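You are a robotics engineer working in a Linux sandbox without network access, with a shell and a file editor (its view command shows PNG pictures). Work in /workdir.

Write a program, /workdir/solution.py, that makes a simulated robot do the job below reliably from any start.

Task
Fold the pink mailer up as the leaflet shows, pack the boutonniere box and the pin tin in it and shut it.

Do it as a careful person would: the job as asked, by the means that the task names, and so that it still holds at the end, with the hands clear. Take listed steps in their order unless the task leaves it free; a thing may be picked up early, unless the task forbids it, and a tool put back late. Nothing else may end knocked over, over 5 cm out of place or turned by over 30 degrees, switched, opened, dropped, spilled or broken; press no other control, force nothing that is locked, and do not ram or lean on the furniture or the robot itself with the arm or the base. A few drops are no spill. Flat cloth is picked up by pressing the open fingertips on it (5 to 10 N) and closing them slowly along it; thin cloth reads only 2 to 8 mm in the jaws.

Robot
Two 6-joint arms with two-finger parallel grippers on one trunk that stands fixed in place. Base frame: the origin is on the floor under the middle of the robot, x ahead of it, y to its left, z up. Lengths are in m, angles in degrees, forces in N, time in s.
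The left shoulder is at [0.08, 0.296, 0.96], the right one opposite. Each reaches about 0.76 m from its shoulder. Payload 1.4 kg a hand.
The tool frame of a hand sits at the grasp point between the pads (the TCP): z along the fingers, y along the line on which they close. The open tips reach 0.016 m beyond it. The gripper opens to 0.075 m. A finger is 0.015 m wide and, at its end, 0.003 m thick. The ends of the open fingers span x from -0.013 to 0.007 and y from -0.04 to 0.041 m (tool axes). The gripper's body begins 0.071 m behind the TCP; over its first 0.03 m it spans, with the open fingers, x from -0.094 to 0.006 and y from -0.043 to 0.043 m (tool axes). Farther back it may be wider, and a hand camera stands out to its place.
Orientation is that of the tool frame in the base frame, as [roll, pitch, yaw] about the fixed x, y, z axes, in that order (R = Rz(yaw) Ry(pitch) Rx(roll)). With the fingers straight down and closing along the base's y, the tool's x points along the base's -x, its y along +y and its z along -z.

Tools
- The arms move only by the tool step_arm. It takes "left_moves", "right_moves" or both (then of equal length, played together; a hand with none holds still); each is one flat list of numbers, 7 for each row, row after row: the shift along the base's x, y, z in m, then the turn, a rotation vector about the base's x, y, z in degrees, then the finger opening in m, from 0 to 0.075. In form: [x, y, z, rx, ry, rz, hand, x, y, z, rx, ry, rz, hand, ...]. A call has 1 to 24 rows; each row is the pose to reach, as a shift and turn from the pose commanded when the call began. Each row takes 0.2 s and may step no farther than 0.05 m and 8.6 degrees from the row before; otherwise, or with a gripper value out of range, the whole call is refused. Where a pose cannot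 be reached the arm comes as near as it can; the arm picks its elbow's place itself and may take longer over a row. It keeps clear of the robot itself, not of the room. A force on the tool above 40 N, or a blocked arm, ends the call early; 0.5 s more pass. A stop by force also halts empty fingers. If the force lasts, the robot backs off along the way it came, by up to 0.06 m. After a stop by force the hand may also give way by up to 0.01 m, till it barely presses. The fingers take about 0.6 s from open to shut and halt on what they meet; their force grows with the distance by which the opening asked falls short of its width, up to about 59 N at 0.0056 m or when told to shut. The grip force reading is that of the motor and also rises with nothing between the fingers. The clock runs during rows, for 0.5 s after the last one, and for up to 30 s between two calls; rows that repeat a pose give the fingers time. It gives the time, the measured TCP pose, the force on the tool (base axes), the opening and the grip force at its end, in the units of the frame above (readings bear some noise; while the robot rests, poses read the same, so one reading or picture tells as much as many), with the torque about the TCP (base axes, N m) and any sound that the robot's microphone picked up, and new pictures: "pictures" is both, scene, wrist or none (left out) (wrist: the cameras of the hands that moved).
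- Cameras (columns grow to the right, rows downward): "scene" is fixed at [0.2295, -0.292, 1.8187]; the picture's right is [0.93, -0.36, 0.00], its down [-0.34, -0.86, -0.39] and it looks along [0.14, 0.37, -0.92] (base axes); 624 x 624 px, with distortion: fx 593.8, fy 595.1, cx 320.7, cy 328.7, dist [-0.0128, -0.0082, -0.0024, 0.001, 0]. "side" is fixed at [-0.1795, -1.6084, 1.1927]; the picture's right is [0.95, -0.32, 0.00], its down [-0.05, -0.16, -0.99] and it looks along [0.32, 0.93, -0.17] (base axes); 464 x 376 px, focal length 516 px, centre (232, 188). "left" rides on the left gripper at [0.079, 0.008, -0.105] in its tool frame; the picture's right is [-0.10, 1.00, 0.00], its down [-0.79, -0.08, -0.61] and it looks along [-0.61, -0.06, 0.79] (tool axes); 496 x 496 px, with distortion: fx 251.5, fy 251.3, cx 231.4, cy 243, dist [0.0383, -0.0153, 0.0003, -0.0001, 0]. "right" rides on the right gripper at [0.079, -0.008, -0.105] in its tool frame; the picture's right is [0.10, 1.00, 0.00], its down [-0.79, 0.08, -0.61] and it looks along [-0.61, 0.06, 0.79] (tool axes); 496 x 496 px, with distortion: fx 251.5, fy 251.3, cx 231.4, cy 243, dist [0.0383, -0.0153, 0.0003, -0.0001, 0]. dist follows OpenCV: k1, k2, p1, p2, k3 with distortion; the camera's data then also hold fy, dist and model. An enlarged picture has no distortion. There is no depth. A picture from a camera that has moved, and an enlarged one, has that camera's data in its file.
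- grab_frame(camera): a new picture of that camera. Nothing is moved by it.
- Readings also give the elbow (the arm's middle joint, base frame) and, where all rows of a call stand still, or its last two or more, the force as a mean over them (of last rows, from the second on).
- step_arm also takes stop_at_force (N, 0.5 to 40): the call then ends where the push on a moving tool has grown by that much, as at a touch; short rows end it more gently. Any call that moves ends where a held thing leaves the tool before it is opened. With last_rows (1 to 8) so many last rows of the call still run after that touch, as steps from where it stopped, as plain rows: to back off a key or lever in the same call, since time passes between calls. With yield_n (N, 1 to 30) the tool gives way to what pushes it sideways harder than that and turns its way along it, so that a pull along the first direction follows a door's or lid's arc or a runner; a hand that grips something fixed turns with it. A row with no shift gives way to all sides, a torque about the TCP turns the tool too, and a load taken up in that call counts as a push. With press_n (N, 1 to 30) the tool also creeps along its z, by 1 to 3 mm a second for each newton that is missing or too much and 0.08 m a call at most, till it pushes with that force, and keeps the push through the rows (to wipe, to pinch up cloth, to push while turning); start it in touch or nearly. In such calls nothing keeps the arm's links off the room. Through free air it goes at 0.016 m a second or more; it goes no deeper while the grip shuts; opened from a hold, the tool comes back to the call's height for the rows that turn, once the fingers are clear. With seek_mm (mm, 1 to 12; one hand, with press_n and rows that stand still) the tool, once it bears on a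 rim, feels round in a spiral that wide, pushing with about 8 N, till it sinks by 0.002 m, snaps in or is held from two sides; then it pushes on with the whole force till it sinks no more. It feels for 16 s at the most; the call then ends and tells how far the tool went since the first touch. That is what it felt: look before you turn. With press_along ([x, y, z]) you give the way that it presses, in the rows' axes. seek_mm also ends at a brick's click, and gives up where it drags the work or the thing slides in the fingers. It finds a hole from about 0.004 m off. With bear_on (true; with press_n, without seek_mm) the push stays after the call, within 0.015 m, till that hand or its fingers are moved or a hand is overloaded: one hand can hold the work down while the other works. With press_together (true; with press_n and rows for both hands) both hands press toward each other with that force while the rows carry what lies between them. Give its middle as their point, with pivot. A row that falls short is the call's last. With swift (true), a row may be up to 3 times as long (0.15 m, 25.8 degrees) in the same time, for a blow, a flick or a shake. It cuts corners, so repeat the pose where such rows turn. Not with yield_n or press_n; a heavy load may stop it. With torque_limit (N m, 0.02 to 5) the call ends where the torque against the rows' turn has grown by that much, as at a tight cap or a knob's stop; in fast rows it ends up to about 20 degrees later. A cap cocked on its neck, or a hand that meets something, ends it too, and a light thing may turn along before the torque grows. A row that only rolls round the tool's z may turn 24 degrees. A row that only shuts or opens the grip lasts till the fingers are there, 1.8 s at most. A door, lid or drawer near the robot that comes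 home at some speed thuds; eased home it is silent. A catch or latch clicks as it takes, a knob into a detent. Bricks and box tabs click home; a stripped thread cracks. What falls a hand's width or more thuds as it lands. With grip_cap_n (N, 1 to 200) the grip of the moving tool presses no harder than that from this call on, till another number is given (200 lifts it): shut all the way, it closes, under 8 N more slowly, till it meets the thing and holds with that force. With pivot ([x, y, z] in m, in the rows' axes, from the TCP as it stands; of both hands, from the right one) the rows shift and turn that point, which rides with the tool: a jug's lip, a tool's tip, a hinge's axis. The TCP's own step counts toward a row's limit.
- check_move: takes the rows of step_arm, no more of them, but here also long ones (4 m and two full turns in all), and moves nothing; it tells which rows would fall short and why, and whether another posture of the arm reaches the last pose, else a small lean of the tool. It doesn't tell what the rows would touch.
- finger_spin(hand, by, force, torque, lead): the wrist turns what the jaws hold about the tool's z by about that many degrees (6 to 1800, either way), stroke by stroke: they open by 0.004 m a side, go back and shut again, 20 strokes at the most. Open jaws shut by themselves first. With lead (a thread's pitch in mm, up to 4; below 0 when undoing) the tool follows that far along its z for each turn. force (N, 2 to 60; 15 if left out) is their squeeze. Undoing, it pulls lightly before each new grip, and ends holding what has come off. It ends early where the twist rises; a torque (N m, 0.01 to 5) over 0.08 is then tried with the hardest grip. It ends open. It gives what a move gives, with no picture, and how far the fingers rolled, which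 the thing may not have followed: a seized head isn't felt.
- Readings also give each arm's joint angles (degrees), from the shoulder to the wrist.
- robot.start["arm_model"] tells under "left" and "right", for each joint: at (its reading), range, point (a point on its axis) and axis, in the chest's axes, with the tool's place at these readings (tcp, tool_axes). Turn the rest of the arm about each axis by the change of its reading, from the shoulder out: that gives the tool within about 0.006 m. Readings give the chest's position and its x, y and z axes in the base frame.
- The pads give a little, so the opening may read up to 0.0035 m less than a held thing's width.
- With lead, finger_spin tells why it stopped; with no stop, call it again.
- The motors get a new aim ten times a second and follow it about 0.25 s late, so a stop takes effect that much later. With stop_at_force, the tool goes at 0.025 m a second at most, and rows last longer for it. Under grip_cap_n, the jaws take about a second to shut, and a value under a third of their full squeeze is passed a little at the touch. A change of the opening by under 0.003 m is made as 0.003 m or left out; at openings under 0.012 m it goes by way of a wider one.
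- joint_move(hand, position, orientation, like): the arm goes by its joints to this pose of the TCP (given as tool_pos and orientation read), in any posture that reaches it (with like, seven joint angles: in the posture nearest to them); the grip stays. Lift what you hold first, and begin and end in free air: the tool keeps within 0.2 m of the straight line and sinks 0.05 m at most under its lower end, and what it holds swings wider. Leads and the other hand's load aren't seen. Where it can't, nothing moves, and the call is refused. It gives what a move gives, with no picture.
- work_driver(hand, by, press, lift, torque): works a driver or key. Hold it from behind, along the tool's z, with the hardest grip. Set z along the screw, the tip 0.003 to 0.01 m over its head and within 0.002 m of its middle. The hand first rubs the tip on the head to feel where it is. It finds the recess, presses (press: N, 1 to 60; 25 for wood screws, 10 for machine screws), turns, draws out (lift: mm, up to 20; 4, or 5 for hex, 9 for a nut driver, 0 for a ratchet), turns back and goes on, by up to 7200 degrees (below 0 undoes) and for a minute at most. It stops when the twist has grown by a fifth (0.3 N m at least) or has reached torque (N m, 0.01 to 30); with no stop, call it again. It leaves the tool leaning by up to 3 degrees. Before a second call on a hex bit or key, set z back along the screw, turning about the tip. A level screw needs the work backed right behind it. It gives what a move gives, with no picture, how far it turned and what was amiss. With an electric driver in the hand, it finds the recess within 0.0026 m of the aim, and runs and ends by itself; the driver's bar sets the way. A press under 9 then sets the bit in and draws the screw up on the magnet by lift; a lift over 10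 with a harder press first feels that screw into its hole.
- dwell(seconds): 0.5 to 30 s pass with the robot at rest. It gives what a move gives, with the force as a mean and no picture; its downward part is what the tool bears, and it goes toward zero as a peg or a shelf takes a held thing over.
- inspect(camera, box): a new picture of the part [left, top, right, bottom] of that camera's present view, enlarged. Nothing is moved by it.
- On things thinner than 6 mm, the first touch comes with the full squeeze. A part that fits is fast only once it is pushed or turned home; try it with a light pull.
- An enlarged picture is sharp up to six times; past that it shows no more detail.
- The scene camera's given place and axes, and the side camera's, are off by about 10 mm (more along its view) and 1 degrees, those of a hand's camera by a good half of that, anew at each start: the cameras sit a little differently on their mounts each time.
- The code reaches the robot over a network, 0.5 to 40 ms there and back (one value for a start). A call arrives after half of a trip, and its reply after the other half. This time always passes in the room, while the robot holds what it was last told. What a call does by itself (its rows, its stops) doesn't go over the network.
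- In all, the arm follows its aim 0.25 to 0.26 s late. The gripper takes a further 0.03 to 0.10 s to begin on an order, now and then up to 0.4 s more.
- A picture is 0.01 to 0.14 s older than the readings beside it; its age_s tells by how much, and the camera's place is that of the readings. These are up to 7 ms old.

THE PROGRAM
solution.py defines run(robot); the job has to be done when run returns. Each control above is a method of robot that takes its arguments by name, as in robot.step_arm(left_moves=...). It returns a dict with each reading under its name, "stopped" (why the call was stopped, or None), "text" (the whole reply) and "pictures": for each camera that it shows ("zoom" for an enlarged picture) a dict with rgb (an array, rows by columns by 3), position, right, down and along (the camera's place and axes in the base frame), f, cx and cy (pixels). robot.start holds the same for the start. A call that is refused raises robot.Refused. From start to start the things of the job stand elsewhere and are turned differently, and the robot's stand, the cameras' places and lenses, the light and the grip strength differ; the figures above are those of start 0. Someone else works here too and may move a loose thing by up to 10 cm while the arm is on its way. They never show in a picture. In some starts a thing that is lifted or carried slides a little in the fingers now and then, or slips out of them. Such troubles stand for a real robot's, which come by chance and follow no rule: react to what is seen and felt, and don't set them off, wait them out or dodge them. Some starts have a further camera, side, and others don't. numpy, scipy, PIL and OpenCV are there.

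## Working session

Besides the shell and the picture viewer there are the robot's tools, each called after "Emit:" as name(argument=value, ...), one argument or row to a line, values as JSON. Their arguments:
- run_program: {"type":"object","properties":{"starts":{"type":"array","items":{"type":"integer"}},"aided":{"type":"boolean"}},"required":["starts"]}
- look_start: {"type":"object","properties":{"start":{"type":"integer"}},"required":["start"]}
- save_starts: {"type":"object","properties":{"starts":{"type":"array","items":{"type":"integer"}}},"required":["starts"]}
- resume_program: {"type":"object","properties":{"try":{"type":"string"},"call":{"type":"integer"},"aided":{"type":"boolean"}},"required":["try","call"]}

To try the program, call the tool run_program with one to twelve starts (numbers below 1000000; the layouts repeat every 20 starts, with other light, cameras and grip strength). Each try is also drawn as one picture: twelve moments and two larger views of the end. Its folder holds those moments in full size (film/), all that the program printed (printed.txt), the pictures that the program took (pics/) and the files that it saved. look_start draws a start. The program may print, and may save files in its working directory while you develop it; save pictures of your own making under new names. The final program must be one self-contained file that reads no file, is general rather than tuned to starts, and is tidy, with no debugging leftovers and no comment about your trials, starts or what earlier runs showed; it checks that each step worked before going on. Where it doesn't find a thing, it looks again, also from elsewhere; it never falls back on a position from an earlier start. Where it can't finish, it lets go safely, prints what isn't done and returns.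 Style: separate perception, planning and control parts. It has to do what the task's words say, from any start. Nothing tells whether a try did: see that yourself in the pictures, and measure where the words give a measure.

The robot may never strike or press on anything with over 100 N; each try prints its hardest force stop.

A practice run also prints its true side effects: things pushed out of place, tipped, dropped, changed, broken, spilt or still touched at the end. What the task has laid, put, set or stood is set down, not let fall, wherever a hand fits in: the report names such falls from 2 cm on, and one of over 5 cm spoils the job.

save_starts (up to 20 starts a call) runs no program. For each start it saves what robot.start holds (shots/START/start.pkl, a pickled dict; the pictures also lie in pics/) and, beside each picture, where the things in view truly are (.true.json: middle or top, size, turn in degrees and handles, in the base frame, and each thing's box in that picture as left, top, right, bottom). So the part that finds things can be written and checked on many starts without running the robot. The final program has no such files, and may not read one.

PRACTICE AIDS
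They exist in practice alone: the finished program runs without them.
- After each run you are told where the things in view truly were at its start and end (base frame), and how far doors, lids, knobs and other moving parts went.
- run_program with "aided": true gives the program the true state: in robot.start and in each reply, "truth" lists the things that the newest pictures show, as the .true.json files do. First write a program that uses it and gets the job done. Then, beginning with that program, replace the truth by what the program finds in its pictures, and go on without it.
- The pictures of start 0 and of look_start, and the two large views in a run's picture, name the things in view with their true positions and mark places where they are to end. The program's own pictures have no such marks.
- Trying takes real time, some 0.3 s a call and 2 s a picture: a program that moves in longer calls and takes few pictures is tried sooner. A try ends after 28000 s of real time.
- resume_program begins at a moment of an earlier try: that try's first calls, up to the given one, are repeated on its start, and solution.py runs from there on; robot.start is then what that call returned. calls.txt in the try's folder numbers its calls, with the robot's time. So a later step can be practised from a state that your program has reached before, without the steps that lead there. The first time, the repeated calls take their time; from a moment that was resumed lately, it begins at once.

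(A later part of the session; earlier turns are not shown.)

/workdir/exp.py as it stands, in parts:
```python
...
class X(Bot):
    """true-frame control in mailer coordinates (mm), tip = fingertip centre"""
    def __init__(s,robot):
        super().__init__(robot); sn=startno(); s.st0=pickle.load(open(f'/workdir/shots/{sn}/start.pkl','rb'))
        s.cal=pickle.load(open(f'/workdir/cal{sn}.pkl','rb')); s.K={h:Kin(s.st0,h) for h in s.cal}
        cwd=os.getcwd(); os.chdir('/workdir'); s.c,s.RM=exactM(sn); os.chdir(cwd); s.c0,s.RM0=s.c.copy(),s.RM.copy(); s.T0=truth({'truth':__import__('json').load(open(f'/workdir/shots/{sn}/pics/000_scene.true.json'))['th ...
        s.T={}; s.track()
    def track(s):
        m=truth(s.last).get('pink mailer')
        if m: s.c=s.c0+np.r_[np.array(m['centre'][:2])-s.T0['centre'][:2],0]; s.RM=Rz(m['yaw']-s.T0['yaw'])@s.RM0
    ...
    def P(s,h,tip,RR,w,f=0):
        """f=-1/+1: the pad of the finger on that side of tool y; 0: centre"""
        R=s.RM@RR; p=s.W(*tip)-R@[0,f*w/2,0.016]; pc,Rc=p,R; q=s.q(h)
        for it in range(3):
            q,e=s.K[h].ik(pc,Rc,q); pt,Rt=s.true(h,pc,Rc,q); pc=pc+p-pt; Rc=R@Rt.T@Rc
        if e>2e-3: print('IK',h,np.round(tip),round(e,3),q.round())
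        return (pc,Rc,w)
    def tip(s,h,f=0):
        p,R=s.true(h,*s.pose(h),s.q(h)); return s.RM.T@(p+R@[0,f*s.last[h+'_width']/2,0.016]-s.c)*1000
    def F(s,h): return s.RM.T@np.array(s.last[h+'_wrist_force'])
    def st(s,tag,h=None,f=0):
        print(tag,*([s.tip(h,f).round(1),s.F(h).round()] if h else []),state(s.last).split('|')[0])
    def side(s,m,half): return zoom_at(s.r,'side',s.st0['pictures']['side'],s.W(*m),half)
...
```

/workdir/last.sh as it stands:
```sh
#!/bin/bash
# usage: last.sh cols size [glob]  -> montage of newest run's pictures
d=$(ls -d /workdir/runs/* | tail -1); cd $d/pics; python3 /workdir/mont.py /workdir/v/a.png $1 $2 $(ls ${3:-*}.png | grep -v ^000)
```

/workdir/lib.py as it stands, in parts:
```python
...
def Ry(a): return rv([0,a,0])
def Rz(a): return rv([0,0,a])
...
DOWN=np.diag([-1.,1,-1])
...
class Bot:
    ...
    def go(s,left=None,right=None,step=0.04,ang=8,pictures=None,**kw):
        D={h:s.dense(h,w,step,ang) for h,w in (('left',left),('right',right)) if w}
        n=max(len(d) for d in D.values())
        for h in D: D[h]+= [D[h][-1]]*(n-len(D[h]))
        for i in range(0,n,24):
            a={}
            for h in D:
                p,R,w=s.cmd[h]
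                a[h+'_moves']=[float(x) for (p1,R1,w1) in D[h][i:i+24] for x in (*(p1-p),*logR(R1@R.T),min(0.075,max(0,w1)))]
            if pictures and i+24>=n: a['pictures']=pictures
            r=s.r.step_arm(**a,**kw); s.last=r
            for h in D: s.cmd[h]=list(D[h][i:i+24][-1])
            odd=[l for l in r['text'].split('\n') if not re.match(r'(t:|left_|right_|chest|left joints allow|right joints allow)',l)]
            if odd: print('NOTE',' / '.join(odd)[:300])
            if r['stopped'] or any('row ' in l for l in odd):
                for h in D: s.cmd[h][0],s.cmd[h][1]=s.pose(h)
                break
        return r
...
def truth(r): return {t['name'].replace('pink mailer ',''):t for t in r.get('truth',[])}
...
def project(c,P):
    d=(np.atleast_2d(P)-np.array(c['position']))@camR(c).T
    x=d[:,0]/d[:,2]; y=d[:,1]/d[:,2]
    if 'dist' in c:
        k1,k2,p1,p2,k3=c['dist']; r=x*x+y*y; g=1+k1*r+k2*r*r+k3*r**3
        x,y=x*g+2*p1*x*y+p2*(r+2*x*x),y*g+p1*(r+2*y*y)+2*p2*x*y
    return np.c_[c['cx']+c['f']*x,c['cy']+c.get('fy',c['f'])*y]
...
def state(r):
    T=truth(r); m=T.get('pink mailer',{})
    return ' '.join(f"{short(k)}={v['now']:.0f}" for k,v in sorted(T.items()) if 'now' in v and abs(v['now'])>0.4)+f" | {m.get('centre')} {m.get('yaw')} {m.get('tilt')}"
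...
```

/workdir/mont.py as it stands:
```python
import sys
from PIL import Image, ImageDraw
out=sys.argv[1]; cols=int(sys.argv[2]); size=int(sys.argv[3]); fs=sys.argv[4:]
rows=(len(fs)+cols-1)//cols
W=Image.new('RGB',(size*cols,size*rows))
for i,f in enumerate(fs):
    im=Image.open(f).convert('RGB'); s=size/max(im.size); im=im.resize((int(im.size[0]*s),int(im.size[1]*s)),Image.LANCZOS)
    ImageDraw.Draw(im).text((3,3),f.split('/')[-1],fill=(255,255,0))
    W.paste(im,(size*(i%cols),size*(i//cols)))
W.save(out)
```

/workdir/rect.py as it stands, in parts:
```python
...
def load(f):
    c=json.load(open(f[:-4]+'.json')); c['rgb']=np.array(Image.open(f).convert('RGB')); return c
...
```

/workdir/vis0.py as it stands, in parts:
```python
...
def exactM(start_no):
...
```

Emit:
run_program(
  starts=[14],
  aided=true,
)

```text
start 14: the program ran to its end; ended at 22 s after 12 calls; force stops 0; side effects: mailer right side is still touched; picture: runs/014_start14/film.png
truly, at the start (base frame, m): pink mailer middle [0.443, 0.188, 0.731], turned -91.0 degrees; boutonniere box middle [0.59, -0.098, 0.742], turned 175.0 degrees; pink mailer inside top [0.447, 0.188, 0.733], turned -91.0 degrees; pin tin middle [0.621, 0.407, 0.739], turned -133.0 degrees; pink mailer left front ear middle [0.357, 0.299, 0.731], turned to -0.0 degrees (shut 90.0, open 0.0); pink mailer front wall middle [0.355, 0.189, 0.731], turned to 0.0 degrees (shut 90.0, open 0.0); short cream rose middle [0.346, 0.533, 0.808], turned -90.0 degrees; pink mailer left outer wall middle [0.444, 0.309, 0.731], turned to -0.0 degrees (shut 90.0, open 0.0); pink mailer left wall top middle [0.445, 0.345, 0.731], turned to 0.0 degrees (shut 90.0, open 0.0); pink mailer left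 inner wall middle [0.445, 0.38, 0.731], turned to 0.0 degrees (shut 90.0, open 0.0); short cream rose middle [0.436, 0.533, 0.808], turned -90.0 degrees; pink mailer right front ear middle [0.355, 0.079, 0.731], turned to -0.0 degrees (shut 90.0, open 0.0); pink mailer left back ear middle [0.532, 0.297, 0.731], turned to 0.0 degrees (shut 90.0, open 0.0); short red rose middle [0.346, 0.609, 0.808], turned -90.0 degrees; pink mailer back wall middle [0.532, 0.187, 0.731], turned to -0.0 degrees (shut 90.0, open 0.0); rose rack middle [0.39, 0.572, 0.755], turned -90.0 degrees
truly, at the end (base frame, m): pink mailer middle [0.445, 0.189, 0.732], turned -91.0 degrees; boutonniere box middle [0.59, -0.098, 0.742], turned 175.0 degrees; pink mailer inside top [0.449, 0.189, 0.733], turned -91.0 degrees; pin tin middle [0.621, 0.407, 0.739], turned -133.0 degrees; pink mailer right outer wall middle [0.443, 0.068, 0.731], turned to -0.0 degrees (shut 90.0, open 0.0); pink mailer right wall top middle [0.442, 0.032, 0.731], turned to 0.4 degrees (shut 90.0, open 0.0); pink mailer front wall middle [0.357, 0.191, 0.732], turned to 1.0 degrees (shut 90.0, open 0.0); pink mailer right inner wall middle [0.441, -0.003, 0.732], turned to -0.0 degrees (shut 90.0, open 0.0); pink mailer left front ear middle [0.36, 0.301, 0.732], turned to -0.0 degrees (shut 90.0, open 0.0); pink mailer right back ear middle [0.53, 0.077, 0.732], turned to 1.3 degrees (shut 90.0, open 0.0); pink mailer right front ear middle [0.355, 0.081, 0.733], turned to 1.4 degrees (shut 90.0, open 0.0); pink mailer left outer wall middle [0.448, 0.31, 0.732], turned to 0.0 degrees (shut 90.0, open 0.0); pink mailer left wall top middle [0.449, 0.346, 0.732], turned to -0.0 degrees (shut 90.0, open 0.0);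 pink mailer back wall middle [0.534, 0.187, 0.732], turned to 0.0 degrees (shut 90.0, open 0.0); pink mailer right lid wing middle [0.62, 0.084, 0.732], turned to 1.4 degrees (shut 90.0, open 0.0); pink mailer left inner wall middle [0.449, 0.381, 0.732], turned to -0.0 degrees (shut 90.0, open 0.0)
truly, parts that move: pink mailer left front ear turns from 90 (shut) to 0 (open) degrees: -0 at the start, -0 to -0 on the way, -0 at the end; pink mailer front wall turns from 90 (shut) to 0 (open) degrees: 0 at the start, 0 to 2.2 on the way, 1 at the end; pink mailer left outer wall turns from 90 (shut) to 0 (open) degrees: -0 at the start, -0 to -0 on the way, 0 at the end; pink mailer left wall top turns from 90 (shut) to 0 (open) degrees: 0 at the start, 0 to 0 on the way, -0 at the end; pink mailer left inner wall turns from 90 (shut) to 0 (open) degrees: 0 at the start, 0 to 0 on the way, -0 at the end; pink mailer right front ear turns from 90 (shut) to 0 (open) degrees: -0 at the start, -0 to 1.4 on the way, 1.4 at the end; pink mailer left back ear turns from 90 (shut) to 0 (open) degrees: 0 at the start, 0 to 0 on the way, 0 at the end; pink mailer back wall turns from 90 (shut) to 0 (open) degrees: -0 at the start, -0 to -0 on the way, 0 at the end
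hold [  -1.4 -134.2    1.2] [-2. -5. 12.]  
touch [-126.2   39.8    1.4] [-1. -1.  9.]  
push [-124.8   40.3    0.7] [-6. -2. 12.]  
1 [-124.5   40.2    1.1] [-4. -1.  7.]  
2.5 [-124.6   40.1    1.4] [-4. -2.  4.]  
4 [-119.4   41.     2.4] [-1. -0. -1.] F=0 
5.5 [-119.3   41.1    3.5] [-1.  0. -1.] F=1 
7 [-118.4   41.7    4.6] [-2.  1. -2.] F=2 
9 [-118.3   41.9    6.8] [-2.  0. -3.] F=2 rBE=1 rFE=1 rW=1 rO=1 
30 [-102.7   38.9   26.4] [0. 0. 0.] F=1 rBE=1 rFE=1 rW=1
```

```bash
cd /workdir; cat > solution.py <<'E'
import sys,os; sys.path.insert(0,'/workdir')
from exp import *
def run(robot):
    b=X(robot); L,R='left','right'
    RL=Rx(15)@DOWN
    b.go(right=[b.P(R,(0,-135,80),RL,0),b.P(R,(-30,-135,15),RL,0)]); b.go(right=[b.P(R,(-30,-135,-14),RL,0)],step=0.004); b.st('hold',R)
    RR=Ry(-12)@Rz(-90)@DOWN; w=0.06; Y=-0+25
    T=lambda x,z,w=w: b.P(L,(x,Y,z),RR,w,-1)
    b.go(left=[T(-126,100),T(-126,10)])
    b.go(left=[T(-126,0)],step=0.003); b.st('touch',L,-1)
    b.go(left=[T(-92,2)],step=0.003); b.st('push',L,-1)
    for z in (4,7,10,14):
        b.go(left=[T(-92,z)],step=0.0007); b.st(z,L,-1)
    arc=lambda A,r: [T(-56.4-r*np.cos(np.radians(a)),1+r*np.sin(np.radians(a))) for a in A]
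    b.go(left=[T(-88,30)],step=0.003); b.st(30,L,-1)
    if truth(b.last)['front wall']['now']<10: return
    b.side((-80,0,30),70)
    for a in (60,90,110,130,150,165):
        r=45; b.go(left=[T(-56.4-r*np.cos(np.radians(k)),1+r*np.sin(np.radians(k))+(4 if k>120 else 0),0.075) for k in range(50,a+1,10)]+[(None,None,None)],step=0.01); b.st(a,L,-1)
        b.go(left=[T(-56.4-r*np.cos(np.radians(k)),1+r*np.sin(np.radians(k)),0.075) for k in range(a,49,-10)]+[T(-115,25,0.075)],step=0.01); b.st('back')
    b.last=robot.dwell(seconds=20); b.st('dwell')
    b.side((-80,0,30),70)
E
```

```text
(no output)
```

Emit:
run_program(
  starts=[14],
  aided=true,
)

```text
start 14: the program ran to its end; ended at 21 s after 10 calls; force stops 0; side effects: mailer right side is still touched; picture: runs/015_start14/film.png
truly, at the start (base frame, m): pink mailer middle [0.443, 0.188, 0.731], turned -91.0 degrees; boutonniere box middle [0.59, -0.098, 0.742], turned 175.0 degrees; pink mailer inside top [0.447, 0.188, 0.733], turned -91.0 degrees; pin tin middle [0.621, 0.407, 0.739], turned -133.0 degrees; pink mailer left front ear middle [0.357, 0.299, 0.731], turned to -0.0 degrees (shut 90.0, open 0.0); pink mailer front wall middle [0.355, 0.189, 0.731], turned to 0.0 degrees (shut 90.0, open 0.0); short cream rose middle [0.346, 0.533, 0.808], turned -90.0 degrees; pink mailer left outer wall middle [0.444, 0.309, 0.731], turned to -0.0 degrees (shut 90.0, open 0.0); pink mailer left wall top middle [0.445, 0.345, 0.731], turned to 0.0 degrees (shut 90.0, open 0.0); pink mailer left inner wall middle [0.445, 0.38, 0.731], turned to 0.0 degrees (shut 90.0, open 0.0); short cream rose middle [0.436, 0.533, 0.808], turned -90.0 degrees; pink mailer right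 front ear middle [0.355, 0.079, 0.731], turned to -0.0 degrees (shut 90.0, open 0.0); pink mailer left back ear middle [0.532, 0.297, 0.731], turned to 0.0 degrees (shut 90.0, open 0.0); short red rose middle [0.346, 0.609, 0.808], turned -90.0 degrees; pink mailer back wall middle [0.532, 0.187, 0.731], turned to -0.0 degrees (shut 90.0, open 0.0); rose rack middle [0.39, 0.572, 0.755], turned -90.0 degrees
truly, at the end (base frame, m): pink mailer middle [0.451, 0.19, 0.732], turned -93.0 degrees; boutonniere box middle [0.59, -0.098, 0.742], turned 175.0 degrees; pink mailer inside top [0.455, 0.19, 0.733], turned -93.0 degrees; pin tin middle [0.621, 0.407, 0.739], turned -133.0 degrees; pink mailer right wall top middle [0.442, 0.033, 0.731], turned to 0.7 degrees (shut 90.0, open 0.0); pink mailer right outer wall middle [0.444, 0.069, 0.731], turned to -0.1 degrees (shut 90.0, open 0.0); pink mailer front wall middle [0.362, 0.195, 0.732], turned to 0.8 degrees (shut 90.0, open 0.0); pink mailer right inner wall middle [0.44, -0.002, 0.732], turned to -0.0 degrees (shut 90.0, open 0.0); pink mailer right front ear middle [0.357, 0.085, 0.732], turned to 1.2 degrees (shut 90.0, open 0.0); pink mailer left front ear middle [0.37, 0.305, 0.732], turned to 0.0 degrees (shut 90.0, open 0.0); pink mailer right back ear middle [0.532, 0.075, 0.732], turned to 1.4 degrees (shut 90.0, open 0.0); pink mailer left outer wall middle [0.458, 0.311, 0.732], turned to -0.0 degrees (shut 90.0, open 0.0); pink mailer left wall top middle [0.46, 0.347, 0.732], turned to -0.0 degrees (shut 90.0, open 0.0); pink mailer back wall middle [0.54, 0.185, 0.732], turned to -0.0 degrees (shut 90.0, open 0.0); pink mailer left back ear middle [0.545, 0.295, 0.732], turned to -0.0 degrees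 (shut 90.0, open 0.0); pink mailer left inner wall middle [0.462, 0.382, 0.732], turned to -0.0 degrees (shut 90.0, open 0.0)
truly, parts that move: pink mailer left front ear turns from 90 (shut) to 0 (open) degrees: -0 at the start, -0 to -0 on the way, 0 at the end; pink mailer front wall turns from 90 (shut) to 0 (open) degrees: 0 at the start, 0 to 2.9 on the way, 0.8 at the end; pink mailer left outer wall turns from 90 (shut) to 0 (open) degrees: -0 at the start, -0 to -0 on the way, -0 at the end; pink mailer left wall top turns from 90 (shut) to 0 (open) degrees: 0 at the start, 0 to 0 on the way, -0 at the end; pink mailer left inner wall turns from 90 (shut) to 0 (open) degrees: 0 at the start, 0 to 0 on the way, -0 at the end; pink mailer right front ear turns from 90 (shut) to 0 (open) degrees: -0 at the start, -0 to 1.2 on the way, 1.2 at the end; pink mailer left back ear turns from 90 (shut) to 0 (open) degrees: 0 at the start, 0 to 0 on the way, -0 at the end; pink mailer back wall turns from 90 (shut) to 0 (open) degrees: -0 at the start, -0 to -0 on the way, -0 at the end
hold [ -31.3 -134.7   -0. ] [-2. -7. 18.] rT=1 
touch [-125.8   25.9    1.8] [ 0. -1.  7.] rT=1 
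push [-116.8   28.1    1.2] [-8.  0.  9.] rT=1 
4 [-116.3   28.     1.7] [-4. -0.  2.] rT=1 
7 [-113.    30.7    3.6] [-4.  1. -3.] F=1 rT=1 
10 [-112.2   31.4    6.8] [-4.  2. -2.] F=3 rBE=1 rFE=1 rO=1 rT=1 
14 [-96.3  24.9  12. ] [ 1. -1. -1.] F=1 rBE=1 rFE=1 rT=1 
30 [-88.2  23.8  28. ] [ 0. -0. -2.] F=1 rBE=1 rFE=1 rT=1
```

```bash
cd /workdir; cat > solution.py <<'E'
import sys,os; sys.path.insert(0,'/workdir')
from exp import *
def run(robot):
    b=X(robot); L,R='left','right'
    Y=30
    T=lambda x,z,a,w: b.P(L,(x,Y,z),Ry(a)@Rz(-90)@DOWN,w,1)
    def st(t): print(t,b.tip(L,1).round(1),b.tip(L,-1).round(1),b.F(L).round(),b.last['left_width'],b.last['left_grip_force'],state(b.last))
    b.go(left=[T(-49,100,-3,.075),T(-49,15,-3,.075)])
    b.go(left=[T(-49,-5,-3,.075)],step=0.004); st('touch')
    b.go(left=[T(-49,-5,-3,.064)]+[(None,None,None)]*5,grip_cap_n=7); st('close')
    b.last=robot.inspect(camera='left',box=[120,150,360,390]) and b.last
    b.go(left=[T(-49,-5,a,.062) for a in (0,3,6,9)]); st(9)
    b.go(left=[T(-49,-5,a,.058) for a in (14,20)]); st(20)
    b.side((-80,0,30),50)
    b.go(left=[T(-51,-5,20,w) for w in (.05,.04,.03,.02,.012)]+[(None,None,None)]*5); st('pinch')
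    b.side((-80,0,30),50)
    b.go(left=[T(-51,-5,20,.075)]+[(None,None,None)]*3); st('open')
    if truth(b.last)['front wall']['now']<10: return
    T=lambda x,z,w: b.P(L,(x,Y,z),Rz(-90)@DOWN,w,-1)
    b.go(left=[T(-115,15,.075)])
    for a in (90,110,130,150,165):
        r=45; b.go(left=[T(-56.4-r*np.cos(np.radians(k)),1+r*np.sin(np.radians(k))+(4 if k>120 else 0),0.075) for k in range(50,a+1,10)]+[(None,None,None)],step=0.01); st(a)
        b.go(left=[T(-56.4-r*np.cos(np.radians(k)),1+r*np.sin(np.radians(k)),0.075) for k in range(a,49,-10)]+[T(-115,25,0.075)],step=0.01); b.st('back')
    b.last=robot.dwell(seconds=20); b.st('dwell')
    b.side((-80,0,30),70)
E
```

```text
(no output)
```

Emit:
run_program(
  starts=[14],
  aided=true,
)

```text
start 14: the program ran to its end; ended at 13 s after 10 calls; force stops 1, the hardest at 40 N; side effects: mailer is still touched; picture: runs/016_start14/film.png
truly, at the start (base frame, m): pink mailer middle [0.443, 0.188, 0.731], turned -91.0 degrees; boutonniere box middle [0.59, -0.098, 0.742], turned 175.0 degrees; pink mailer inside top [0.447, 0.188, 0.733], turned -91.0 degrees; pin tin middle [0.621, 0.407, 0.739], turned -133.0 degrees; pink mailer left front ear middle [0.357, 0.299, 0.731], turned to -0.0 degrees (shut 90.0, open 0.0); pink mailer front wall middle [0.355, 0.189, 0.731], turned to 0.0 degrees (shut 90.0, open 0.0); short cream rose middle [0.346, 0.533, 0.808], turned -90.0 degrees; pink mailer left outer wall middle [0.444, 0.309, 0.731], turned to -0.0 degrees (shut 90.0, open 0.0); pink mailer left wall top middle [0.445, 0.345, 0.731], turned to 0.0 degrees (shut 90.0, open 0.0); pink mailer left inner wall middle [0.445, 0.38, 0.731], turned to 0.0 degrees (shut 90.0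, open 0.0); short cream rose middle [0.436, 0.533, 0.808], turned -90.0 degrees; pink mailer right front ear middle [0.355, 0.079, 0.731], turned to -0.0 degrees (shut 90.0, open 0.0); pink mailer left back ear middle [0.532, 0.297, 0.731], turned to 0.0 degrees (shut 90.0, open 0.0); short red rose middle [0.346, 0.609, 0.808], turned -90.0 degrees; pink mailer back wall middle [0.532, 0.187, 0.731], turned to -0.0 degrees (shut 90.0, open 0.0); rose rack middle [0.39, 0.572, 0.755], turned -90.0 degrees
truly, at the end (base frame, m): pink mailer middle [0.437, 0.189, 0.732], turned -91.0 degrees; boutonniere box middle [0.59, -0.098, 0.742], turned 175.0 degrees; pink mailer inside top [0.441, 0.189, 0.733], turned -91.0 degrees; pin tin middle [0.621, 0.407, 0.739], turned -133.0 degrees; pink mailer front wall middle [0.349, 0.19, 0.732], turned to 0.2 degrees (shut 90.0, open 0.0); pink mailer left front ear middle [0.351, 0.3, 0.732], turned to 0.0 degrees (shut 90.0, open 0.0); pink mailer left outer wall middle [0.439, 0.31, 0.732], turned to 0.3 degrees (shut 90.0, open 0.0); pink mailer right front ear middle [0.348, 0.08, 0.732], turned to 0.0 degrees (shut 90.0, open 0.0); pink mailer left wall top middle [0.439, 0.346, 0.732], turned to 0.0 degrees (shut 90.0, open 0.0); pink mailer right outer wall middle [0.436, 0.068, 0.732], turned to 0.0 degrees (shut 90.0, open 0.0); pink mailer back wall middle [0.526, 0.188, 0.732], turned to -0.0 degrees (shut 90.0, open 0.0); pink mailer left inner wall middle [0.44, 0.381, 0.732], turned to 0.0 degrees (shut 90.0, open 0.0); pink mailer left back ear middle [0.526, 0.298, 0.732], turned to 0.1 degrees (shut 90.0, open 0.0); pink mailer right wall top middle [0.435, 0.032, 0.732], turned to -0.0 degrees (shut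 90.0, open 0.0); pink mailer right back ear middle [0.523, 0.078, 0.732], turned to 0.0 degrees (shut 90.0, open 0.0); pink mailer right inner wall middle [0.435, -0.003, 0.732], turned to -0.0 degrees (shut 90.0, open 0.0)
truly, parts that move: pink mailer left front ear turns from 90 (shut) to 0 (open) degrees: -0 at the start, -0 to -0 on the way, 0 at the end; pink mailer front wall turns from 90 (shut) to 0 (open) degrees: 0 at the start, 0 to 0.2 on the way, 0.2 at the end; pink mailer left outer wall turns from 90 (shut) to 0 (open) degrees: -0 at the start, -0 to 0.3 on the way, 0.3 at the end; pink mailer left wall top turns from 90 (shut) to 0 (open) degrees: 0 at the start, 0 to 0 on the way, 0 at the end; pink mailer left inner wall turns from 90 (shut) to 0 (open) degrees: 0 at the start, 0 to 0 on the way, 0 at the end; pink mailer right front ear turns from 90 (shut) to 0 (open) degrees: -0 at the start, -0 to -0 on the way, 0 at the end; pink mailer left back ear turns from 90 (shut) to 0 (open) degrees: 0 at the start, 0 to 0.1 on the way, 0.1 at the end; pink mailer back wall turns from 90 (shut) to 0 (open) degrees: -0 at the start, -0 to -0 on the way, -0 at the end
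touch [-51.4  32.6   2. ] [-126.3   32.2   -0.9] [ 0. -3. 28.] 0.075 0.1  | [0.443, 0.188, 0.731] -91.0 0
close [-54.5  32.    1.6] [-124.2   31.6   -0.3] [-5. -4. 26.] 0.0697 5.7  | [0.442, 0.188, 0.732] -90.0 0
NOTE stops so far: 1, the hardest at 40 N / stopped in row 3 (left hand): the force on the tool passed its limit at 40 N (the readings are from after the stop); the commanded pose is now the measured one
9 [-55.4  31.7   3.7] [-120.5   31.2    4.3] [-1. -1.  4.] 0.0651 0.1  | [0.442, 0.188, 0.732] -91.0 0
NOTE stops so far: 1, the hardest at 40 N
20 [-56.   32.    2.8] [-110.8   31.2   24.4] [-1. -2. 13.] 0.059 0.0  | [0.442, 0.188, 0.731] -90.0 0
NOTE stops so far: 1, the hardest at 40 N
pinch [-59.7  31.5   2.4] [-76.   31.2   9.2] [-0. -2. 14.] 0.0177 0.1  | [0.438, 0.189, 0.732] -91.0 0
NOTE stops so far: 1, the hardest at 40 N
open [-60.3  32.3   2.7] [-129.4   31.7   30.5] [ 2. -2. 16.] 0.0745 0.1  | [0.437, 0.189, 0.732] -91.0 0
```

```bash
cd /workdir; ls runs/016_start14/pics; ./last.sh 2 640; cat runs/010_start14/solution.py; cat runs/010_start14/printed.txt
```

```text
000_left.json
000_left.png
000_right.json
000_right.png
000_scene.json
000_scene.png
000_side.json
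000_side.png
005_zoom.json
005_zoom.png
008_zoom.json
008_zoom.png
010_zoom.json
010_zoom.png
import sys,os; sys.path.insert(0,'/workdir')
from lib import *
def run(robot):
    b=Bot(robot); c,RM=Mframe(truth(robot.start))
    sd=robot.start['pictures']['side']
    def W(x,y,z): return c+RM@np.array([x,y,z])/1000
    RL=RM@DOWN
    b.go(left=[(tcp(W(0,75,80),RL),RL,0.0),(tcp(W(0,75,20),RL),RL,0.0)]); b.go(left=[(tcp(W(0,75,-10),RL),RL,0.0)],step=0.004)
    for name,X,Ye,Yh,tilt,w,push,step in (('I',0,-222,-115,3,0.0,14,0.004),('I',0,-222,-115,8,0.05,14,0.004),('FE',-82,-137,-85,5,0.0,14,0.004),):
        RR=RM@Rx(tilt)@DOWN
        off=np.array([0,-w/2 if w else 0.002,0.016])
        def st(tag):
            p,R=b.pose('right'); t=RM.T@(p+R@off-c)*1000
            print(tag,np.round(t[1:],1),b.last['right_wrist_force'][1:],state(b.last).split('|')[0])
        def T(y,z): return (W(X,y,z)-RR@off,RR,w)
        b.go(right=[T(Ye-3,80),T(Ye-3,12)],pictures='wrist')
        for z in np.arange(6,-15,-2):
            b.go(right=[T(Ye-3,z)])
            if b.last['right_wrist_force'][2]>6: break
        st((name,'touch',float(z)))
        z+=2
        b.go(right=[T(Ye-3,z),T(Ye+push,z)],step=0.003); st('pushed')
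        for k in range(3):
            z+=1.5
            b.go(right=[T(Ye+push,z)]*2); st('up')
        zoom_at(robot,'side',sd,W(X,Ye,5),30)
        r=Yh-Ye-push
        def arc(A): return [T(Yh-r*np.cos(np.radians(a)),z+r*np.sin(np.radians(a))) for a in A]
        b.go(right=arc([2,4,6,10,15]),step=step); st(15)
        b.go(right=arc([20,25,30]),step=step); st(30)
        zoom_at(robot,'side',sd,W(X,Ye+10,30),40)
        b.go(right=arc([35,40,45,50]),step=step); st(50)
        b.go(right=[T(Ye-20,60)],pictures='wrist'); st('back')
('I', 'touch', -6.0) [-225.8   -0.6] [-2.3, 7.9]  
pushed [-222.2    0. ] [-6.6, 6.1]  
up [-220.9    0.6] [-2.2, 7.2]  
up [-220.4    0.8] [-2.6, 2.9]  
up [-212.9    1.4] [-1.3, 0.6]  
15 [-206.1   23. ] [-1.9, -0.2] rI=1 rT=1 
30 [-197.    47.1] [-1.6, 0.3] rI=1 rT=1 
50 [-175.1   72.9] [-3.1, 0.6] rI=1 rT=1 
back [-243.2   58. ] [3.3, -1.2] rI=1 rT=1 
('I', 'touch', -4.0) [-225.3    0.3] [1.3, 6.1] rI=1 rT=1 
pushed [-213.9    0.7] [-3.2, 2.4] rI=1 rT=1 
up [-213.     1.1] [-1.5, 1.4] rI=1 rT=1 
up [-212.3    2.1] [-3.1, 0.9] rI=1 rO=1 rT=1 
up [-212.1    3.3] [-2.9, 0.2] rI=1 rO=1 rT=1 
15 [-209.7   25.2] [-2.8, -0.1] rI=4 rO=7 rT=4 
30 [-201.6   49.6] [-4.3, 0.2] rI=8 rO=14 rT=9 
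50 [-184.5   75.2] [-5.7, 1.0] rI=14 rO=21 rT=15 
back [-241.8   58.2] [1.4, -1.0] rI=-1 rO=4 rT=-1 
('FE', 'touch', -6.0) [-139.4    1.1] [-0.2, 9.2] rI=-1 rO=4 rT=-1 
pushed [-136.4    1.1] [-6.6, 8.6] rI=-1 rO=4 rT=-1 
up [-136.2    1.3] [-7.3, 6.4] rI=-1 rO=4 rT=-1 
up [-134.5    1.7] [-5.6, 6.2] rI=-1 rO=4 rT=-1 
up [-134.4    2.2] [-2.9, 3.9] rI=-1 rO=4 rT=-1 
15 [-123.6    7.5] [-0.3, -1.2] rI=-1 rO=4 rT=-1 
30 [-118.6   17.8] [0.4, -1.1] rI=-1 rO=4 rT=-1 
50 [-109.4   29.7] [-3.6, 0.1] rI=-1 rO=4 rT=-1 
back [-158.2   58.3] [2.4, -0.9] rI=-1 rO=4 rT=-1 
```

View /workdir/v/a.png

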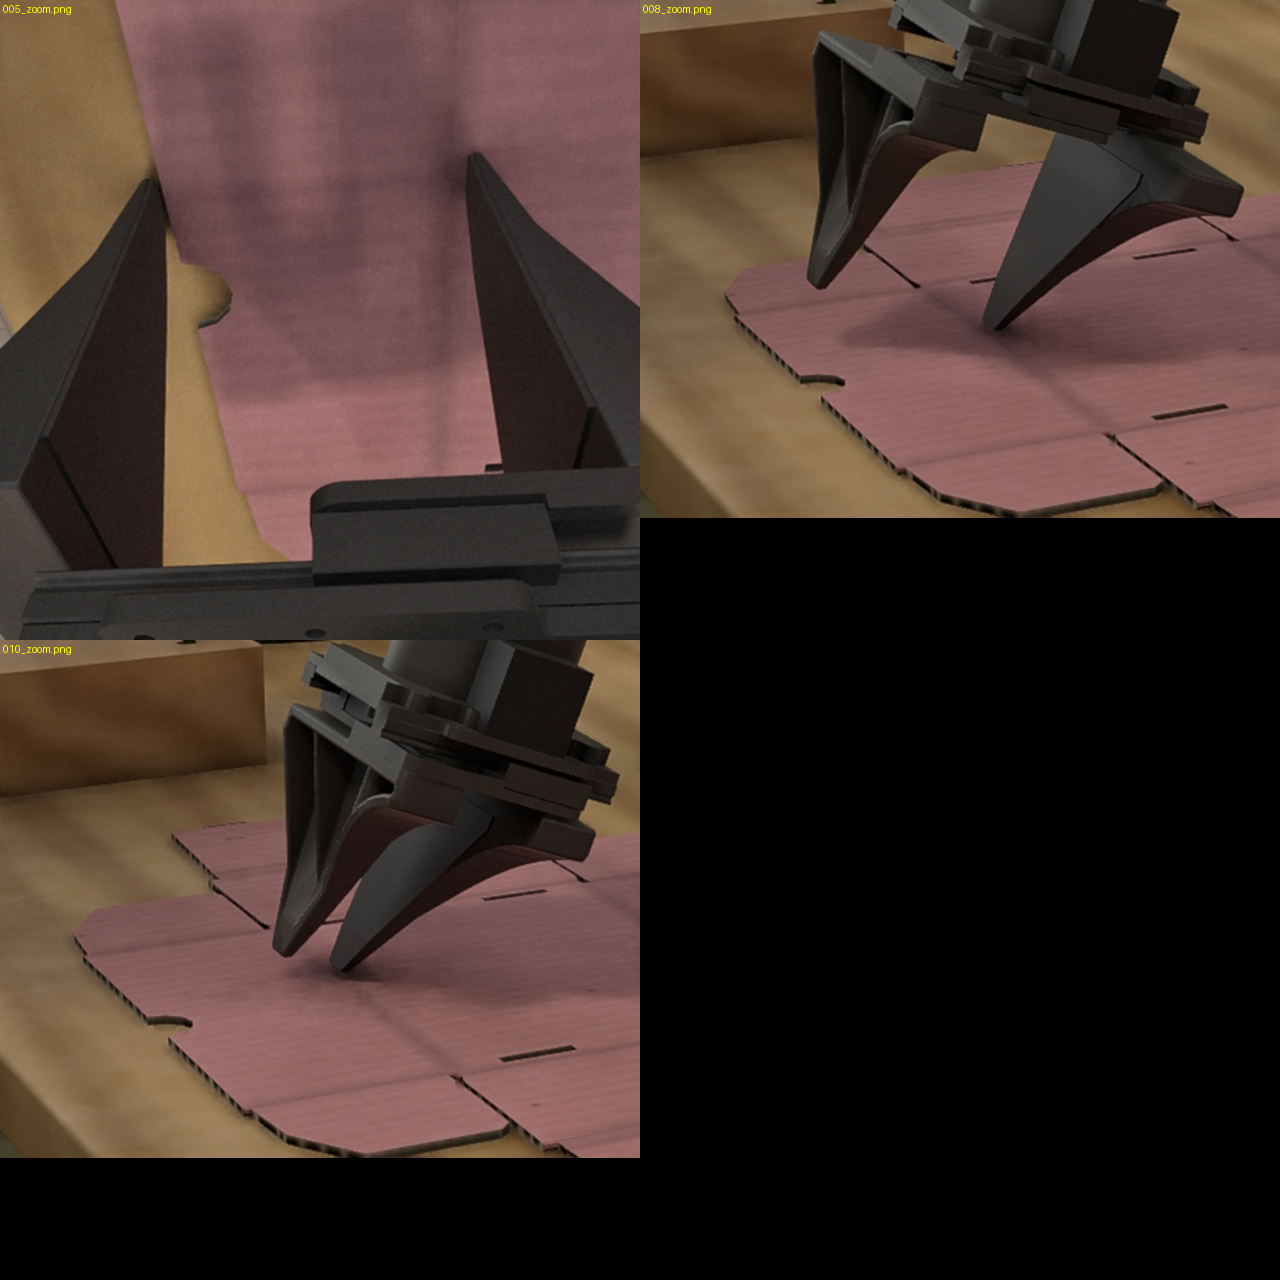

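```bash
cd /workdir; sed -i "s/print('NOTE',' \/ '.join(odd)\[:300\])/print('NOTE',' \/ '.join(odd)[:160])/; s/(t:|left_|right_|chest|/(t:|left_|right_|chest|stops so far|/" lib.py; cat > solution.py <<'E'
import sys,os; sys.path.insert(0,'/workdir')
from exp import *
def run(robot):
    b=X(robot); L,R='left','right'
    Y=30
    T=lambda x,z,a,w: b.P(L,(x,Y,z),Ry(a)@Rz(-90)@DOWN,w,1)
    def st(t): print(t,b.tip(L,1).round(1)[::2],b.tip(L,-1).round(1)[::2],b.F(L).round(),b.last['left_width'],b.last['left_grip_force'],state(b.last).split('|')[0])
    for a0,cap in ((-1.5,8),(-2.5,12),(-0.5,12)):
        b.track()
        b.go(left=[T(-49,60,a0,.075),T(-49,15,a0,.075)])
        z=-1
        b.go(left=[T(-49,z,a0,.075)],step=0.004); st('touch')
        b.go(left=[T(-49,z,a0,.066)]+[(None,None,None)]*5,grip_cap_n=cap); st('close')
        robot.inspect(camera='left',box=[140,180,220,260])
        b.go(left=[T(-49,z,a,.064) for a in (1,3,5)]); st(5)
        b.go(left=[T(-49,z,a,.062) for a in (8,11,14)]); st(14)
        if truth(b.last)['front wall']['now']>6: break
    else: return
    b.go(left=[T(-49,z,a,.058) for a in (17,20)]); st(20)
    b.side((-80,0,30),50)
    b.go(left=[T(-51,z,20,w) for w in (.05,.04,.03,.02,.012)]+[(None,None,None)]*5); st('pinch')
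    b.side((-80,0,30),50)
    b.go(left=[T(-51,z,20,.075)]+[(None,None,None)]*3); st('open')
E
```

```text
(no output)
```

Emit:
run_program(
  starts=[14],
  aided=true,
)

```text
start 14: the program ran to its end; ended at 14 s after 11 calls; force stops 0; side effects: mailer is still touched; picture: runs/017_start14/film.png
truly, at the start (base frame, m): pink mailer middle [0.443, 0.188, 0.731], turned -91.0 degrees; boutonniere box middle [0.59, -0.098, 0.742], turned 175.0 degrees; pink mailer inside top [0.447, 0.188, 0.733], turned -91.0 degrees; pin tin middle [0.621, 0.407, 0.739], turned -133.0 degrees; pink mailer left front ear middle [0.357, 0.299, 0.731], turned to -0.0 degrees (shut 90.0, open 0.0); pink mailer front wall middle [0.355, 0.189, 0.731], turned to 0.0 degrees (shut 90.0, open 0.0); short cream rose middle [0.346, 0.533, 0.808], turned -90.0 degrees; pink mailer left outer wall middle [0.444, 0.309, 0.731], turned to -0.0 degrees (shut 90.0, open 0.0); pink mailer left wall top middle [0.445, 0.345, 0.731], turned to 0.0 degrees (shut 90.0, open 0.0); pink mailer left inner wall middle [0.445, 0.38, 0.731], turned to 0.0 degrees (shut 90.0, open 0.0); short cream rose middle [0.436, 0.533, 0.808], turned -90.0 degrees; pink mailer right front ear middle [0.355, 0.079, 0.731], turned to -0.0 degrees (shut 90.0, open 0.0); pink mailer left back ear middle [0.532, 0.297, 0.731], turned to 0.0 degrees (shut 90.0, open 0.0); short red rose middle [0.346, 0.609, 0.808], turned -90.0 degrees; pink mailer back wall middle [0.532, 0.187, 0.731], turned to -0.0 degrees (shut 90.0, open 0.0); rose rack middle [0.39, 0.572, 0.755], turned -90.0 degrees
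truly, at the end (base frame, m): pink mailer middle [0.438, 0.189, 0.732], turned -91.0 degrees; boutonniere box middle [0.59, -0.098, 0.742], turned 175.0 degrees; pink mailer inside top [0.442, 0.189, 0.733], turned -91.0 degrees; pin tin middle [0.621, 0.407, 0.739], turned -133.0 degrees; pink mailer front wall middle [0.35, 0.19, 0.734], turned to 5.0 degrees (shut 90.0, open 0.0); pink mailer left front ear middle [0.352, 0.3, 0.734], turned to 0.0 degrees (shut 90.0, open 0.0); pink mailer left outer wall middle [0.44, 0.31, 0.732], turned to 0.2 degrees (shut 90.0, open 0.0); pink mailer right front ear middle [0.349, 0.08, 0.734], turned to 0.0 degrees (shut 90.0, open 0.0); pink mailer left wall top middle [0.44, 0.346, 0.732], turned to 0.0 degrees (shut 90.0, open 0.0); pink mailer right outer wall middle [0.437, 0.068, 0.732], turned to 0.1 degrees (shut 90.0, open 0.0); pink mailer back wall middle [0.527, 0.188, 0.732], turned to -0.0 degrees (shut 90.0, open 0.0); pink mailer left inner wall middle [0.44, 0.381, 0.732], turned to 0.0 degrees (shut 90.0, open 0.0); pink mailer left back ear middle [0.527, 0.298, 0.732], turned to 0.0 degrees (shut 90.0, open 0.0); pink mailer right wall top middle [0.436, 0.033, 0.732], turned to -0.0 degrees (shut 90.0, open 0.0); pink mailer right back ear middle [0.525, 0.078, 0.732], turned to 0.0 degrees (shut 90.0, open 0.0); pink mailer right inner wall middle [0.436, -0.003, 0.732], turned to -0.0 degrees (shut 90.0, open 0.0)
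truly, parts that move: pink mailer left front ear turns from 90 (shut) to 0 (open) degrees: -0 at the start, -0 to -0 on the way, 0 at the end; pink mailer front wall turns from 90 (shut) to 0 (open) degrees: 0 at the start, 0 to 18.5 on the way, 5 at the end; pink mailer left outer wall turns from 90 (shut) to 0 (open) degrees: -0 at the start, -0 to 0.2 on the way, 0.2 at the end; pink mailer left wall top turns from 90 (shut) to 0 (open) degrees: 0 at the start, 0 to 0 on the way, 0 at the end; pink mailer left inner wall turns from 90 (shut) to 0 (open) degrees: 0 at the start, 0 to 0 on the way, 0 at the end; pink mailer right front ear turns from 90 (shut) to 0 (open) degrees: -0 at the start, -0 to -0 on the way, 0 at the end; pink mailer left back ear turns from 90 (shut) to 0 (open) degrees: 0 at the start, 0 to 0 on the way, 0 at the end; pink mailer back wall turns from 90 (shut) to 0 (open) degrees: -0 at the start, -0 to -0 on the way, -0 at the end
touch [-49.3   2.5] [-124.     0.5] [-1. -0. 13.] 0.0748 0.1  
close [-50.6   2.4] [-121.8    0.8] [-5. -1. 14.] 0.0712 10.2 F=0 
5 [-50.5   2.7] [-121.     9.9] [-5. -2.  9.] 0.0709 9.1 F=8 
14 [-50.5   2.9] [-118.6   20.9] [-4. -3. 10.] 0.0704 6.0 F=18 
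20 [-53.8   3.6] [-109.    25.3] [-1. -0.  7.] 0.0593 0.1 F=5 
pinch [-58.7   3.6] [-74.1  10. ] [-3.  0.  7.] 0.0167 0.0 F=5 
open [-59.1   3.8] [-128.3   31.3] [-1. -1.  7.] 0.0745 0.0 F=5
```

```bash
cd /workdir
cat > top.py <<'E'
from vis0 import *
import json
from PIL import Image
ims=[]
for sn in range(20):
    st=pickle.load(open(f'shots/{sn}/start.pkl','rb')); c=st['pictures']['scene']
    xs=np.arange(0.95,0.0,-0.0025); ys=np.arange(0.65,-0.5,-0.0025)
    P=np.stack(np.broadcast_arrays(xs[:,None],ys[None],0.73),-1)
    uv=project(c,P.reshape(-1,3)).reshape(*P.shape[:2],2).astype(np.float32)
    im=cv2.remap(c['rgb'],uv[...,0],uv[...,1],cv2.INTER_LINEAR)
    for x in np.arange(0.1,0.95,0.1):
        r=int((0.95-x)/0.0025); im[r,::4]=(0,255,255)
        cv2.putText(im,f'{x:.1f}',(0,r),0,0.35,(255,255,0))
    for y in np.arange(-0.4,0.65,0.2): im[::4,int((0.65-y)/0.0025)]=(0,255,255) if abs(y)>0.01 else (255,0,0)
    cm,RM=exactM(sn); cv2.putText(im,f'{sn}: {cm[0]:.3f} {cm[1]:.3f} {np.degrees(np.arctan2(RM[1,0],RM[0,0])):.0f}',(30,12),0,0.5,(255,255,255))
    ims.append(im)
Image.fromarray(np.vstack([np.hstack(ims[i:i+4]) for i in range(0,20,4)])).save('v/a.png')
E
python3 top.py
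```

```text
(no output)
```

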